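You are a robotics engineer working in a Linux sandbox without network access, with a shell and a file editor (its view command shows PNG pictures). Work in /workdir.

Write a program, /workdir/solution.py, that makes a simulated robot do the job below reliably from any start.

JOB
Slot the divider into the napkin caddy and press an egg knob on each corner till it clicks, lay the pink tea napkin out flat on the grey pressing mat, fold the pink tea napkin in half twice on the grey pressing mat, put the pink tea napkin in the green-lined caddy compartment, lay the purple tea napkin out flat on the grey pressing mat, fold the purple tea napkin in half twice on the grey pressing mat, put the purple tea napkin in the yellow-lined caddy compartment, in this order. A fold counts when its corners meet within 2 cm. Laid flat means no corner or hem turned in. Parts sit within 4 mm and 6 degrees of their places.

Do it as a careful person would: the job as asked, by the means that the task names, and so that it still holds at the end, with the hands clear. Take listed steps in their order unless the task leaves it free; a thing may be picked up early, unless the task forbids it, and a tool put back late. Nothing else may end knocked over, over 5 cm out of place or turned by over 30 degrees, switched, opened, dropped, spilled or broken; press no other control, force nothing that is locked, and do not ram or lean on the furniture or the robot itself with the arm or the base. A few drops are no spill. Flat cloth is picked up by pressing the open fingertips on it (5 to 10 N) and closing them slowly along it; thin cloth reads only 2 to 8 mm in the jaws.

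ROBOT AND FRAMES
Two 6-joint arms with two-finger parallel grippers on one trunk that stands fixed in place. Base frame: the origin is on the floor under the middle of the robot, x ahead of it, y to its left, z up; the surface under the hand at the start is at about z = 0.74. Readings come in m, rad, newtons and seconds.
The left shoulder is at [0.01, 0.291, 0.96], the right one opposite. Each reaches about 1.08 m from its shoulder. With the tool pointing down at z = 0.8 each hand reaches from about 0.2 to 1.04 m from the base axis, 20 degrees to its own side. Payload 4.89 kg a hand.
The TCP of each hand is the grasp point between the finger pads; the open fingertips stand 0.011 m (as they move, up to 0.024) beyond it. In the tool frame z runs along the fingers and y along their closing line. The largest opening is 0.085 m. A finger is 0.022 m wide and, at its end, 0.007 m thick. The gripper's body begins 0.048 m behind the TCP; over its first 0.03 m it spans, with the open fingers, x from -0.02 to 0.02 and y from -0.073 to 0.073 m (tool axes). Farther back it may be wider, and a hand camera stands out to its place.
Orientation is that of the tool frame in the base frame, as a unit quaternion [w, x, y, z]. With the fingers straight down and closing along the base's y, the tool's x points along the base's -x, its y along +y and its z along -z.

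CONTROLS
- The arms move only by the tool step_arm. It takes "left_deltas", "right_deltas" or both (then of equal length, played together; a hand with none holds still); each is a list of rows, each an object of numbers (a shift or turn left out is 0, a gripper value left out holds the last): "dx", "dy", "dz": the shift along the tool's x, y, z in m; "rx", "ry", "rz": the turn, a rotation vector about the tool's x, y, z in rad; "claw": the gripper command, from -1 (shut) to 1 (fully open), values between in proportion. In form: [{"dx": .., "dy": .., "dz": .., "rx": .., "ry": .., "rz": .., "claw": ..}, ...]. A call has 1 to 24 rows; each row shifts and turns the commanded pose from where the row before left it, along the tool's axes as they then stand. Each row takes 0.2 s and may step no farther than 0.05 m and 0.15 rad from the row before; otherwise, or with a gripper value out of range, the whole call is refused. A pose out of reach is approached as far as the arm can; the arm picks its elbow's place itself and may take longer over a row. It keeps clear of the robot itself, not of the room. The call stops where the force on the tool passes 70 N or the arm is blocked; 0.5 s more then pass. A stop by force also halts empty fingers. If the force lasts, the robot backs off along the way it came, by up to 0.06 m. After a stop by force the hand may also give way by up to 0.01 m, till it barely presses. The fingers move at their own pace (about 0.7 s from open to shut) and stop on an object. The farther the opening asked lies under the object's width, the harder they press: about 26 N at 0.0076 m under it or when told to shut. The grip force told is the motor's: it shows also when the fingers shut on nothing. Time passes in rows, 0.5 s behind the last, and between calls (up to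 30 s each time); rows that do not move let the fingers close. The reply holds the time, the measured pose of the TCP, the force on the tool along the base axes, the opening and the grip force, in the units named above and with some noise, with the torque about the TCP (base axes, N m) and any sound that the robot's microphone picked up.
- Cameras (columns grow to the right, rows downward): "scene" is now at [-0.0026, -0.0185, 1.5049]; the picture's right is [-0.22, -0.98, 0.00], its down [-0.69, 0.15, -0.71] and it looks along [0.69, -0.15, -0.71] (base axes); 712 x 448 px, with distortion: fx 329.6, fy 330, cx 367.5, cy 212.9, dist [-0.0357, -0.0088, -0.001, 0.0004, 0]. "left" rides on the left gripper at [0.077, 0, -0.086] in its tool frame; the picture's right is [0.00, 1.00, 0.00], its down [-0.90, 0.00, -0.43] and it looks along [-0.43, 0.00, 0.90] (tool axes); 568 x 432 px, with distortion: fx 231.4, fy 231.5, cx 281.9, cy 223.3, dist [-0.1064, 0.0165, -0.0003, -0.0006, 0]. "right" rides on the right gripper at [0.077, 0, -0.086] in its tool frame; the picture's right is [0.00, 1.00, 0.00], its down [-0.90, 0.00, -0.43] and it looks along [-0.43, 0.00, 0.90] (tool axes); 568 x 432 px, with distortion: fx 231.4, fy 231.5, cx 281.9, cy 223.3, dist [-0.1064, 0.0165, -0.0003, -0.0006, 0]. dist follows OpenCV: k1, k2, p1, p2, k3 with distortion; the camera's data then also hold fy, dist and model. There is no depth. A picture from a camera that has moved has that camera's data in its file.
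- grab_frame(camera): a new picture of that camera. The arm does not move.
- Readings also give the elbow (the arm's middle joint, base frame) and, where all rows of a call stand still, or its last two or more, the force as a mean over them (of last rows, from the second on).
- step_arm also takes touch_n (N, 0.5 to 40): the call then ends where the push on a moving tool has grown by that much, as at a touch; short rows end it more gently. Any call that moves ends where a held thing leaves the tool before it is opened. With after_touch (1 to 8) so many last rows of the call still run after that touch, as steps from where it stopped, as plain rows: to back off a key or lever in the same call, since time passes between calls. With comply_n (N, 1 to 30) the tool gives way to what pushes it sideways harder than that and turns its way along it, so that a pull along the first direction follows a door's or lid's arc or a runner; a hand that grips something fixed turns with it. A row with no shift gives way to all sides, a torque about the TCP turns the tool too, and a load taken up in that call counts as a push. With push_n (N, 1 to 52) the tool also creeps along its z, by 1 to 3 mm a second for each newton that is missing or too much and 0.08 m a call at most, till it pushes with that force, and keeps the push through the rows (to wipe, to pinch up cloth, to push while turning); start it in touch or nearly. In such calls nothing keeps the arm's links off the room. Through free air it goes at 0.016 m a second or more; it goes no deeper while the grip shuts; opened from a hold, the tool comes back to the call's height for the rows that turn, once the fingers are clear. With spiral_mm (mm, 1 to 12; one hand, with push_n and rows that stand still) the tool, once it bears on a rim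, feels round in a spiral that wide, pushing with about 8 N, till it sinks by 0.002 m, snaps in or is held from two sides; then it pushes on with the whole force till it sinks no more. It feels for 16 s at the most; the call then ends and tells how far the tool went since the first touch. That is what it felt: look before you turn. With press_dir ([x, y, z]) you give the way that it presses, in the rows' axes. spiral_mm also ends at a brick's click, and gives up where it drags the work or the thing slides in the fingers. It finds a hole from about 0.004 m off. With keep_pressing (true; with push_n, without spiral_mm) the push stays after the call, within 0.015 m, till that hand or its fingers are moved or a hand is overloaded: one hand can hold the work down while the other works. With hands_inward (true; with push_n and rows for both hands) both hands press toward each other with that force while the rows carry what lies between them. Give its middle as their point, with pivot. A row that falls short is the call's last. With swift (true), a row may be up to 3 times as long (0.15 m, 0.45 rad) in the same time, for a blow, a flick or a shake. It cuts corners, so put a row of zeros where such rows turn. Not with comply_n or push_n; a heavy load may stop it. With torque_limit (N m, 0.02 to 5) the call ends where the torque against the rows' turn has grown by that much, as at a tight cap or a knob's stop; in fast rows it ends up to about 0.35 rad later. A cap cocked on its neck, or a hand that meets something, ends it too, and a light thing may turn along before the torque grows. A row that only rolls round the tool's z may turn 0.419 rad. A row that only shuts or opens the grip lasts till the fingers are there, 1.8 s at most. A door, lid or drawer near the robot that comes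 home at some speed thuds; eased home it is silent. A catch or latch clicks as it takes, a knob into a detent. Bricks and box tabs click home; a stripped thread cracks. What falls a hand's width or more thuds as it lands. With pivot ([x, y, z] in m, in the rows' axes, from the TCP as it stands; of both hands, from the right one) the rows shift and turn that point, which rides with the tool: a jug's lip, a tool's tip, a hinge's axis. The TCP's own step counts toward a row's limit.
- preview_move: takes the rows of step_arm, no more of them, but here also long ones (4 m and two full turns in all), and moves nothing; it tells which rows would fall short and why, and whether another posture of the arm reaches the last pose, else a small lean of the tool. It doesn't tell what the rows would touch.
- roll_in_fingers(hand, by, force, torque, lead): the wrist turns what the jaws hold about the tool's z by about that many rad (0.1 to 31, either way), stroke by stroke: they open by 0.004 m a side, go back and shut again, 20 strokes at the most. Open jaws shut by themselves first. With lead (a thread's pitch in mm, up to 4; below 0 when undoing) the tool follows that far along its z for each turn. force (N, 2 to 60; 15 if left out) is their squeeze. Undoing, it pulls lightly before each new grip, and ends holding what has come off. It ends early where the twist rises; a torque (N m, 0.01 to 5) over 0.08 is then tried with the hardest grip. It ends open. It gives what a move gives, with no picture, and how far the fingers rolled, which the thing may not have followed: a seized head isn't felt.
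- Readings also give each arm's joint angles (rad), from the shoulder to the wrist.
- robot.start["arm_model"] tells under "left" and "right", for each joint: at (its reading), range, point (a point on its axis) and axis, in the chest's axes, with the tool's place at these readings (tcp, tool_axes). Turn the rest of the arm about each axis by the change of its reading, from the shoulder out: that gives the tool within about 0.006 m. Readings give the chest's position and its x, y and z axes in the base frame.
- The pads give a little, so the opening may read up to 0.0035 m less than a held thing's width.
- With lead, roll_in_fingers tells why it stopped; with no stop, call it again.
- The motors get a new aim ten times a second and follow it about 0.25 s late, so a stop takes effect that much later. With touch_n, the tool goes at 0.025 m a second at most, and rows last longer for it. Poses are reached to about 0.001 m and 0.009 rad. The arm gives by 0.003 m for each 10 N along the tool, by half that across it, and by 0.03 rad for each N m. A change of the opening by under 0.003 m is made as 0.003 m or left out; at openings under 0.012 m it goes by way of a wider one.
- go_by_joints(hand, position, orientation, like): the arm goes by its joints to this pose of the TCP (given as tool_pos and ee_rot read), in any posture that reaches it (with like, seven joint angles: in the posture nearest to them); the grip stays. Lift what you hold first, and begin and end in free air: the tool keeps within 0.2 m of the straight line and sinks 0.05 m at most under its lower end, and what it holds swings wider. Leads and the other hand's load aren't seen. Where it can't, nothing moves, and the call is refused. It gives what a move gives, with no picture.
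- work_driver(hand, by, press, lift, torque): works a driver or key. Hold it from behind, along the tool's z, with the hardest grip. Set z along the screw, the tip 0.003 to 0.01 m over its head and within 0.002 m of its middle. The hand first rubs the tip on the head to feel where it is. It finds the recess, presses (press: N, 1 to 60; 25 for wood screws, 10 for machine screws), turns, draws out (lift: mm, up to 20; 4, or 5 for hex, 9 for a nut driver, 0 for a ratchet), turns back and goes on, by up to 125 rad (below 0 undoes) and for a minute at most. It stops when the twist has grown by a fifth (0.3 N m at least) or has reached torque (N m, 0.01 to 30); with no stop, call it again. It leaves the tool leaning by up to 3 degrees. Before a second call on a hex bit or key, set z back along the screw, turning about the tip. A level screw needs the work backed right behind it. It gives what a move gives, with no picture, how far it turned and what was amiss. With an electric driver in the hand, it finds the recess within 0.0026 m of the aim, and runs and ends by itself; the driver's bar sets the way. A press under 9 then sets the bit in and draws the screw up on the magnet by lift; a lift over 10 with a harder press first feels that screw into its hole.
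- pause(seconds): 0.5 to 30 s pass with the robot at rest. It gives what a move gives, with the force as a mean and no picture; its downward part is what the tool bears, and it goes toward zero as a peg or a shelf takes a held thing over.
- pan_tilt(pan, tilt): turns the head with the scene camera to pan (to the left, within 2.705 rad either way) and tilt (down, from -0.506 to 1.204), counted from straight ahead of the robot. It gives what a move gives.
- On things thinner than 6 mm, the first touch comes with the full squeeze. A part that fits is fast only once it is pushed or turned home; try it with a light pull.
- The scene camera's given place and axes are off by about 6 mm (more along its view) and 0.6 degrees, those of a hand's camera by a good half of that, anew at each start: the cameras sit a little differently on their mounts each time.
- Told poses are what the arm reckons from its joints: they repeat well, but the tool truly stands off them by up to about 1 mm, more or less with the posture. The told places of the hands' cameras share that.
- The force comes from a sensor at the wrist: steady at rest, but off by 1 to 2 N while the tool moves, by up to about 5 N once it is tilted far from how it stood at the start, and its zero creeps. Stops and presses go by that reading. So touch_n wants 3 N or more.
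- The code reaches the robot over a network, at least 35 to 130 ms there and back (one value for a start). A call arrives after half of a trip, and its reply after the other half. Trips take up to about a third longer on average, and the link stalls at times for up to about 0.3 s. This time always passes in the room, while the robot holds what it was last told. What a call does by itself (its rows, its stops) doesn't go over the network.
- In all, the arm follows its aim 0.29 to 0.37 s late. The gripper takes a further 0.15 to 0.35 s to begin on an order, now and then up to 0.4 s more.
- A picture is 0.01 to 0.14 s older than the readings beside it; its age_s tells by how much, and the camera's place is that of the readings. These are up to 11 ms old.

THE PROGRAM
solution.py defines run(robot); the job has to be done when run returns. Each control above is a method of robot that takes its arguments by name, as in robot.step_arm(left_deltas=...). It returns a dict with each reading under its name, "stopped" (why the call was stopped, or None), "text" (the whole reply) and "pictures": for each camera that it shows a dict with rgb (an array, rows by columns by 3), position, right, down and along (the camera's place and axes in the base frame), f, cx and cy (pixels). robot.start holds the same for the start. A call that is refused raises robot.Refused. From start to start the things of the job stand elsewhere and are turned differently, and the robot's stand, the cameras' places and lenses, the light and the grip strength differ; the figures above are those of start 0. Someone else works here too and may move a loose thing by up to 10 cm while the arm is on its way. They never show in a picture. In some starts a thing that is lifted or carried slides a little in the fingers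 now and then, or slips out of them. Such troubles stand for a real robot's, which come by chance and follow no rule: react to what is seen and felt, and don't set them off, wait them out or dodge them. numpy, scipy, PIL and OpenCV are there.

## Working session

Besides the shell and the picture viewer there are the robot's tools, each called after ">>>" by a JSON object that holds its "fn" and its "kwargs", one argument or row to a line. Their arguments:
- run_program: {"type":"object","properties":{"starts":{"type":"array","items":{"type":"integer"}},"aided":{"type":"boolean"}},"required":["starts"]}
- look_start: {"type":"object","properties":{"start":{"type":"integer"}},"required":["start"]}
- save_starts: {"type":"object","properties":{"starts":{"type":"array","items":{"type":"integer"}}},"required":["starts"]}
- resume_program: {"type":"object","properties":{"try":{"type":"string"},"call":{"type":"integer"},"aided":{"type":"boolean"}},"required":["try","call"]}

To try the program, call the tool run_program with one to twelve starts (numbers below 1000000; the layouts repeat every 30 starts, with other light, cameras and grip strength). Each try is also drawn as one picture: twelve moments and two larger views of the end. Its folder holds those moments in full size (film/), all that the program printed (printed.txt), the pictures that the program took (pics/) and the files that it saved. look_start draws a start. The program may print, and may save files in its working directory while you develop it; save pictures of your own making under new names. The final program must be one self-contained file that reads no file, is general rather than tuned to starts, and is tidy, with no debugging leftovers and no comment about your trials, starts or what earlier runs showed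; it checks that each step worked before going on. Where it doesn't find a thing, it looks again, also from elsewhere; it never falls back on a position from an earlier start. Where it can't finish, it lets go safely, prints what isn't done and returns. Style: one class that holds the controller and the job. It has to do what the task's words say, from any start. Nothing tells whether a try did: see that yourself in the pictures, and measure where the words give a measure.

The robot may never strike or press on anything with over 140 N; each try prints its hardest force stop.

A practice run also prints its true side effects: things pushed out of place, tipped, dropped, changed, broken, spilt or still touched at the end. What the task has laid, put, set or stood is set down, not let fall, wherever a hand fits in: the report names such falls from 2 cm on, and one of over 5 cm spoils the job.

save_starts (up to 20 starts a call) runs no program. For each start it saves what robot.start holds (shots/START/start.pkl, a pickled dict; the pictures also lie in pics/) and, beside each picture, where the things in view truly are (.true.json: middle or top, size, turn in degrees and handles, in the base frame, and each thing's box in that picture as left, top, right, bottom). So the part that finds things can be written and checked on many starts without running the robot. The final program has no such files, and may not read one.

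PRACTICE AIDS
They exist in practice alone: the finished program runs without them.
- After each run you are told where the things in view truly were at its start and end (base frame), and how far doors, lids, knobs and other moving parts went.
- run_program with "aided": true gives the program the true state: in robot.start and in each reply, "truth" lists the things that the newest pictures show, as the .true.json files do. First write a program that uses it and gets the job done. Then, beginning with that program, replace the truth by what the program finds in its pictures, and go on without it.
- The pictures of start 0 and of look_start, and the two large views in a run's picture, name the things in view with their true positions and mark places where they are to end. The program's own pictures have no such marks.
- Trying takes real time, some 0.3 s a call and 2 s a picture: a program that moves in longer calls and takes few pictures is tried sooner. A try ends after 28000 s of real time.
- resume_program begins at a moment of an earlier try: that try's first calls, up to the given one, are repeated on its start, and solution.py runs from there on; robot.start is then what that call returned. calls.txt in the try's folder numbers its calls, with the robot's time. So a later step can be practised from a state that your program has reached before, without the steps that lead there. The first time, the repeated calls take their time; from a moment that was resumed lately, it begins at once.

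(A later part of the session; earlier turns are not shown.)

View /workdir/tmp/m.png

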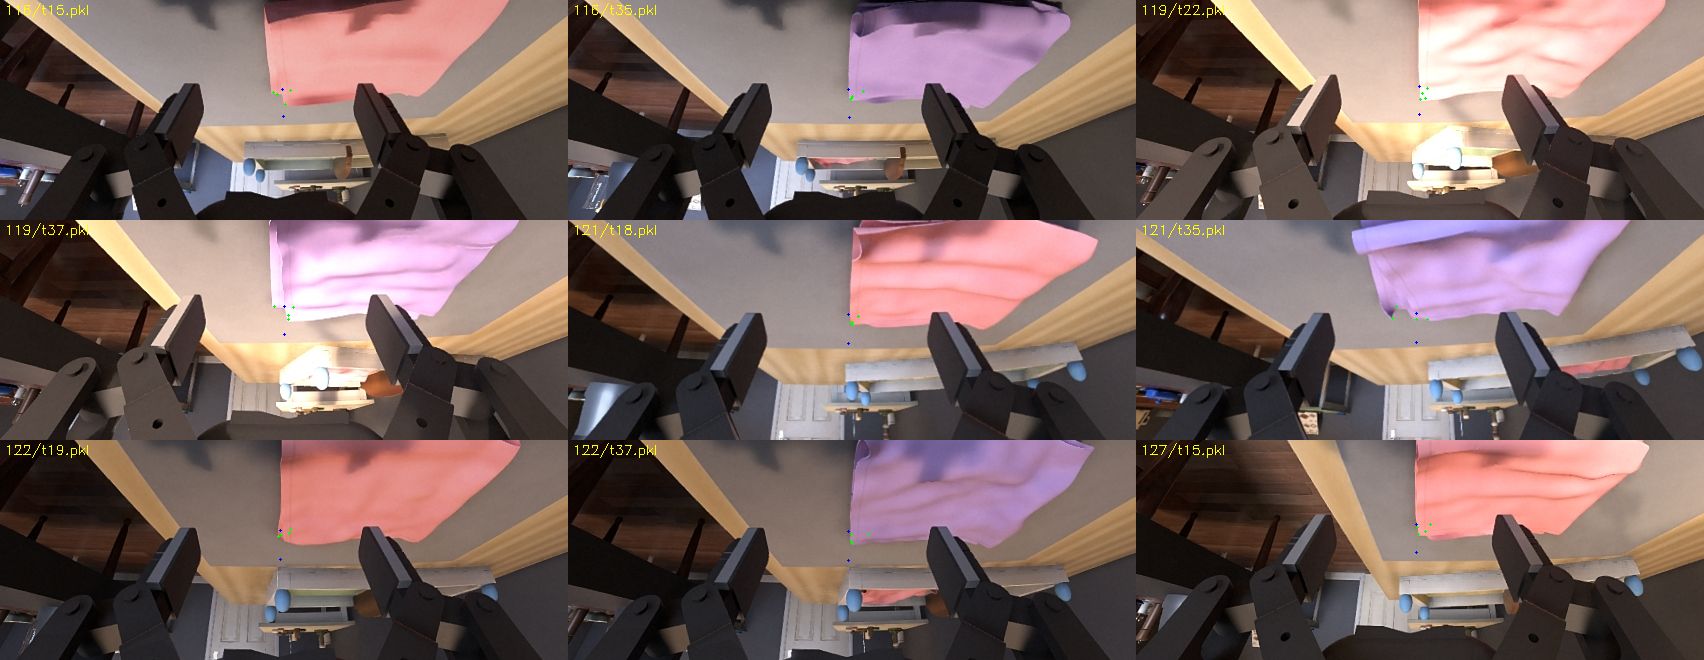

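```bash
cd /workdir; wc -l src/*.py; ls
```

```text
   93 src/00_head.py
  200 src/10_motion.py
  213 src/20_camera.py
  122 src/30_survey.py
  311 src/40_assembly.py
  366 src/50_cloth.py
  170 src/60_flatten.py
  221 src/70_fold.py
    3 src/99_run.py
 1699 total
__pycache__
build.sh
cal.py
cam.py
col.py
dbg.py
dbg_old.py
dev.py
devlib.py
e1.py
e10.py
e11.py
e12.py
e13.py
e14.py
e15.py
e16.py
e17.py
e18.py
e19.py
e2.py
e20.py
e21.py
e22.py
e23.py
e24.py
e25.py
e26.py
e3.py
e30.py
e31.py
e32.py
e33.py
e34.py
e35.py
e36.py
e37.py
e38.py
e39.py
e4.py
e40.py
e41.py
e42.py
e43.py
e5.py
e6.py
e7.py
e8.py
e9.py
fake.py
grips.py
h.py
last.sh
lg.sh
lib10.py
lib38.py
lib8.py
lib9.py
log.txt
mkcal.py
mkres.sh
mont.py
off.py
off2.py
pics
res.py
runs
s2.py
s3.py
s4.py
seq.py
shots
solution.py
src
src_047
src_053
src_058
src_066
src_084
start0
sum.sh
t1.py
t10.py
t11.py
t12.py
t13.py
t14.py
t15.py
t16.py
t17.py
t18.py
t19.py
t2.py
t20.py
t21.py
t22.py
t23.py
t24.py
t25.py
t26.py
t27.py
t28.py
t29.py
t3.py
t30.py
t31.py
t32.py
t33.py
t34.py
t35.py
t36.py
t37.py
t38.py
t39.py
t4.py
t40.py
t41.py
t42.py
t43.py
t44.py
t45.py
t46.py
t47.py
t48.py
t49.py
t5.py
t50.py
t51.py
t52.py
t53.py
t54.py
t55.py
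t56.py
t57.py
t58.py
t59.py
t6.py
t60.py
t61.py
t62.py
t63.py
t64.py
t7.py
t8.py
t9.py
tmp
truth.py
```

```bash
cd /workdir; cat src/70_fold.py; cat src/99_run.py
```

```text
    # -------------------------------------------------------------- folding

    def corners_of(self, outline):
        """The outline's corners as [[near left, near right], [far left, far right]]."""
        corners = self.quadrangle(outline)
        first = int(np.argmin(corners[:, 0] + np.roll(corners, -1, axis=0)[:, 0]))
        return np.roll(corners, -first, axis=0)[[[0, 1], [3, 2]]]

    def is_folded(self, outline, times):
        """Whether an outline has the shape of the napkin folded in half so many times."""
        excess = 2 * self.box(outline)[1] - NAPKIN / np.array([times, 2])
        return np.all(np.abs(excess - 0.004) < 0.028) and abs(self.spread(outline) * 2 ** times - 1.02) < 0.17

    def fold(self, ends, stroke, choices):
        """Pinch both ends of a fold line, lift the halves off the mat and lay them down one on the other,
        the crest ahead. Returns the hand that had the first end, or None if a hand missed or lost the cloth."""
        x = np.clip(0.64, self.mat[0] - 0.02, self.mat[0] + 0.13)
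        for hand, points in zip(HANDS, (ends, ends[::-1])):
            turn = self.wrap(np.pi / 2 - self.bearing(points[0] - points[1]))
            track = partial(self.drag_track, turn=turn, length=NAPKIN / 2, x=x, y=self.mat[1], tilt=CREST_TILT)
            grips = self.pair_grips(points, self.across(self.unit(points[0] - points[1])), stroke, track, choices)
            if grips and abs(turn) < 2.0:
                self.park()
                return hand if self.drag(grips, stroke, track) else None
        return None

    def fold_first(self, outline):
        """Fold the near half onto the far one, a little short of it."""
        near, far = self.corners_of(outline)
        outward = self.unit(near[0] + far[0] - near[1] - far[1])
        points = []
        for hand, start, end in zip(HANDS, near, far):
            half = (NAPKIN + np.linalg.norm(end - start)) / 4
            middle = start + (half - LEDGE / 2 - 0.001) * self.unit(end - start)
            points.append(self.brim(outline, middle, SIDE[hand] * outward) - 0.016 * SIDE[hand] * outward)
        return self.fold(points, PINCH, LEANS)

    def square_up(self, outline):
        """Slide the halved napkin's upper layer till its corners lie just short of the lower ones; True if they meet."""
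        near, far = self.corners_of(outline)
        ahead = self.across(self.unit(near[1] - near[0]))
        left, apart = self.across(ahead), np.inf
        inward = np.array([-left, left])
        for attempt in range(4):
            places = dict(zip(HANDS, near + 0.035 * inward + 0.015 * ahead))
            pictures = self.peek(places, 0.16 - 0.012 * (attempt % 2), self.bearing(ahead))
            behind, beside = np.transpose([self.corner_gaps(picture, corner, (ahead, way))
                                           for picture, corner, way in zip(pictures, near, inward)])
            if np.isnan(behind).any():
                continue
            beside = np.nan_to_num(beside)
            overshoot = np.clip(2 * (far - near) @ ahead - NAPKIN, 0.0, 0.02) * (behind < 0.002) * (attempt == 0)
            back, aside = LEDGE - behind + overshoot, beside[0] - beside[1]
            apart = np.hypot(behind, np.maximum(beside, abs(aside))).max()
            if attempt == 3 or max(*np.abs(back), abs(aside)) < 0.004:
                break
            points = near + (np.maximum(behind, 0)[:, None] + 0.028) * ahead + 0.025 * inward - aside / 2 * left
            self.nudge(self.pair_grips(points, ahead, NUDGE), 1.1 * (np.outer(back, ahead) + aside * left))
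        return apart < 0.018

    def middle_ledge(self, hem, ahead):
        """Slide the upper layer till the lower one shows a narrow ledge at a point of the hem.
        Returns the place on that ledge for a fingertip, or None."""
        left = self.across(ahead)
        for attempt in range(3):
            picture, = self.peek({"right": hem + 0.01 * ahead}, 0.15 - 0.01 * attempt, self.bearing(ahead))
            lines = np.array(self.hem_lines(picture, hem - 0.034 * left, left, ahead, 0.068))
            brim, upper = np.median(lines[:, np.r_[:9, -9:0]], axis=1)
            wanting = MIDDLE_LEDGE - (upper - brim)
            if abs(wanting) < 0.0028 or attempt == 2:
                break
            if not np.isnan(upper):
                grips = self.lone_grip(hem + (upper + 0.02) * ahead, ahead, NUDGE)
                self.nudge(grips, [(wanting + 0.0015 * np.sign(wanting)) * ahead])
        return None if np.isnan(upper) else hem + max(upper - 0.0038, min(brim + 0.0055, upper - 0.002)) * ahead

    def fold_second(self, outline):
        """Fold the halved napkin across, with one pinch at its spine and one on the ledge of its lower layer,
        which gathers the upper layer too. Returns the hand that had the spine, or None."""
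        near, far = self.corners_of(outline)
        ahead = self.across(self.unit(near[1] - near[0]))
        hem = self.brim(outline, near.mean(axis=0), -ahead)
        spine = self.brim(outline, hem + (far.mean(axis=0) - hem) @ ahead * ahead, ahead)
        ledge = self.middle_ledge(hem, ahead)
        if ledge is None:
            return None
        return self.fold([spine - 0.0155 * ahead, ledge + 0.0098 * ahead], WIDE_PINCH,
                         [leans for leans in LEANS if min(leans) > 0.2])

    def corners_meet(self, outline, toward, slack):
        """Whether the quartered napkin's four sheets meet at its open corner, which lies toward a direction.
        A sheet out of place makes the outline too large, notches its corner or leaves a gap beside the top sheet.
        How high that sheet's corner curls up is measured on the mat, and taken to stay so."""
        corners = self.quadrangle(outline)
        index = int(np.argmax(corners @ toward))
        corner = corners[index]
        ways = np.array([self.unit(corners[index - step] - corner) for step in (1, 3)])
        notch = np.min((outline - corner) @ self.unit(ways.sum(axis=0)))
        if notch > 0.0095 + slack or 2 * self.box(outline)[1].max() > 0.168 + slack:
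            return False
        hand, place = "left" if corner[1] > 0.0 else "right", corner + 0.035 * ways.sum(axis=0)
        for turn, length in ((0.0, 0.056), (0.4, 0.09), (-0.4, 0.036)):
            picture, = self.peek({hand: place}, 0.165, self.outward(hand, place) + turn)
            tips = self.corner_tips(picture, corner, ways, length)
            if tips is not None:
                if self.floor(corner) != LINING_Z:
                    self.curl = self.tip_height(tips[0], -ways[np.argmax(np.abs(ways[:, 1]))])
                spread = np.linalg.norm(tips[:, None] - tips, axis=2).max()
                return spread < 0.016 + slack and np.hypot(spread, self.curl) < 0.019 + slack
        return False

    # -------------------------------------------------------------- stowing

    def compartment(self, colour):
        return np.append(self.placed(self.caddy, [COMPARTMENT if colour == "pink" else -COMPARTMENT, 0.0]), self.caddy[2])

    def towing_track(self, start, way, end, inward):
        """Low waypoints that tow the folded napkin round from one place and direction to another, like a trailer."""
        first, last = start - TOW_LENGTH * way, end - TOW_LENGTH * inward
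        handle = np.linalg.norm(last - first) / 2
        knots = np.array([first, first + handle * way, last - handle * inward, last])
        track = []
        for share in np.linspace(0.0, 1.0, 13)[1:]:
            chord = knots
            while len(chord) > 2:
                chord = (1 - share) * chord[:-1] + share * chord[1:]
            course = self.unit(chord[1] - chord[0])
            place = (1 - share) * chord[0] + share * chord[1] + TOW_LENGTH * course
            track.append((*place, 0.011, self.wrap(self.bearing(course) - self.bearing(way))))
        return track

    def stow(self, colour, outline, toward):
        """Take the folded napkin by its crest, ahead of its open corner, tow it to the caddy and draw it over the wall
        into its compartment. It never hangs free, so its sheets stay together. Returns the angle by which that
        turned it, or None if the hand missed or lost it."""
        near, far = self.corners_of(outline)
        normal = self.unit(np.sum(far - near, axis=0) + self.across(far[1] - far[0] + near[1] - near[0]))
        side = np.sign(toward[1])
        crest = self.brim(outline, far.mean(axis=0) + side * TOW_OFFSET * self.across(normal), normal)
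        grips = {"right": (crest, normal, self.bearing(normal) + np.pi / 2, 0.0)}
        if not self.take(grips, CREST_PLOUGH):
            return None
        middle, hold = self.hold(grips, CREST_PLOUGH)
        inward = self.heading(self.wrap(self.caddy[2], np.pi) - np.pi / 2)
        lane = self.compartment(colour)[:2] + side * TOW_OFFSET * self.across(inward)
        track = self.towing_track(middle, normal, lane - 0.14 * inward, inward)
        turn, end = track[-1][3], 0.085 + CREST_PLOUGH.anchor
        crossing = ((-0.124, 0.02), (-0.122, 0.05), (-0.115, 0.075), (-0.08, 0.075), (-0.01, 0.05),
                    (end + 0.008, 0.03), (end, 0.018))
        kept = self.carry(hold, track, 0.02) and \
            self.carry(hold, [(*(lane + way * inward), rise, turn + side * TOW_LAG) for way, rise in crossing], 0.02)
        self.release(hold)
        return turn if kept else None

    # ------------------------------------------------------------- the job

    def fold_twice(self, colour, outline, slack):
        """Fold the flat napkin into a quarter; returns its outline and the direction of its open corner, or None."""
        if not self.fold_first(outline):
            return None
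        outline = self.see_napkin(colour, self.mat[:2])
        if not (self.is_folded(outline, 1) and self.on_mat(outline) and self.square_up(outline)):
            return None
        hand = self.fold_second(self.see_napkin(colour, outline.mean(axis=0)))
        if not hand:
            return None
        outline, toward = self.see_napkin(colour, outline.mean(axis=0)), np.array([-1.0, -SIDE[hand]])
        if self.is_folded(outline, 2) and self.on_mat(outline) and self.corners_meet(outline, toward, slack):
            return outline, toward
        return None

    def put_away(self, colour, outline, toward, slack):
        """Put the folded napkin in its compartment; True if it lies there, still folded."""
        for _ in range(3):
            self.locate_caddy()
            outline = self.see_napkin(colour, outline.mean(axis=0))
            if not (self.is_folded(outline, 2) and self.on_mat(outline)):
                return False
            turn = self.stow(colour, outline, toward)
            if turn is not None:
                outline = self.see_napkin(colour, self.compartment(colour)[:2])
                inside = self.offsets_in(self.compartment(colour), outline).max() < 0.098
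                return inside and self.is_folded(outline, 2) and \
                    self.corners_meet(outline, self.placed(np.array([0, 0, turn]), toward), slack)
        return False

    def do_napkin(self, colour):
        """Flatten, fold and stow a napkin, beginning anew whenever a check fails."""
        near = None
        for slack in np.linspace(0.0, 0.004, 8):
            folded = self.fold_twice(colour, self.flatten(colour, near), slack)
            if folded and self.put_away(colour, *folded, slack):
                return
            near = self.napkin_place
        raise self.Stuck(f"the {colour} napkin did not stay folded")

    def set_down(self):
        """Lower whatever the hands hold onto the mat and let go of it."""
        for hand in filter(self.holding, HANDS):
            self.resync(hand)
            over = self.pose[hand].copy()
            over[:2] = self.mat[:2] + [0.0, SIDE[hand] * 0.1]
            self.travel({hand: self.within_reach(hand, over)})
            self.move({hand: [self.shifted(hand, MAT_Z - self.height(hand))]}, touch_n=4.0)
            self.let_go(hand, min(self.opening(hand) + 0.02, JAW))

    def run(self):
        steps = [("finding the mat", self.survey), ("slotting the divider", self.slot_divider),
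                 ("pressing the egg knobs on", self.fit_eggs)]
        steps += [(f"flattening, folding and stowing the {colour} napkin", partial(self.do_napkin, colour))
                  for colour in ("pink", "purple")]
        for index, (_, step) in enumerate(steps):
            try:
                step()
            except (self.Stuck, self.robot.Refused) as trouble:
                print(f"Stopped: {trouble}. Not done: {'; '.join(name for name, _ in steps[index:])}.")
                self.set_down()
                break
        else:
            print("The caddy is assembled and both napkins lie folded in their compartments.")
        self.park()

def run(robot):
    Job(robot).run()
```

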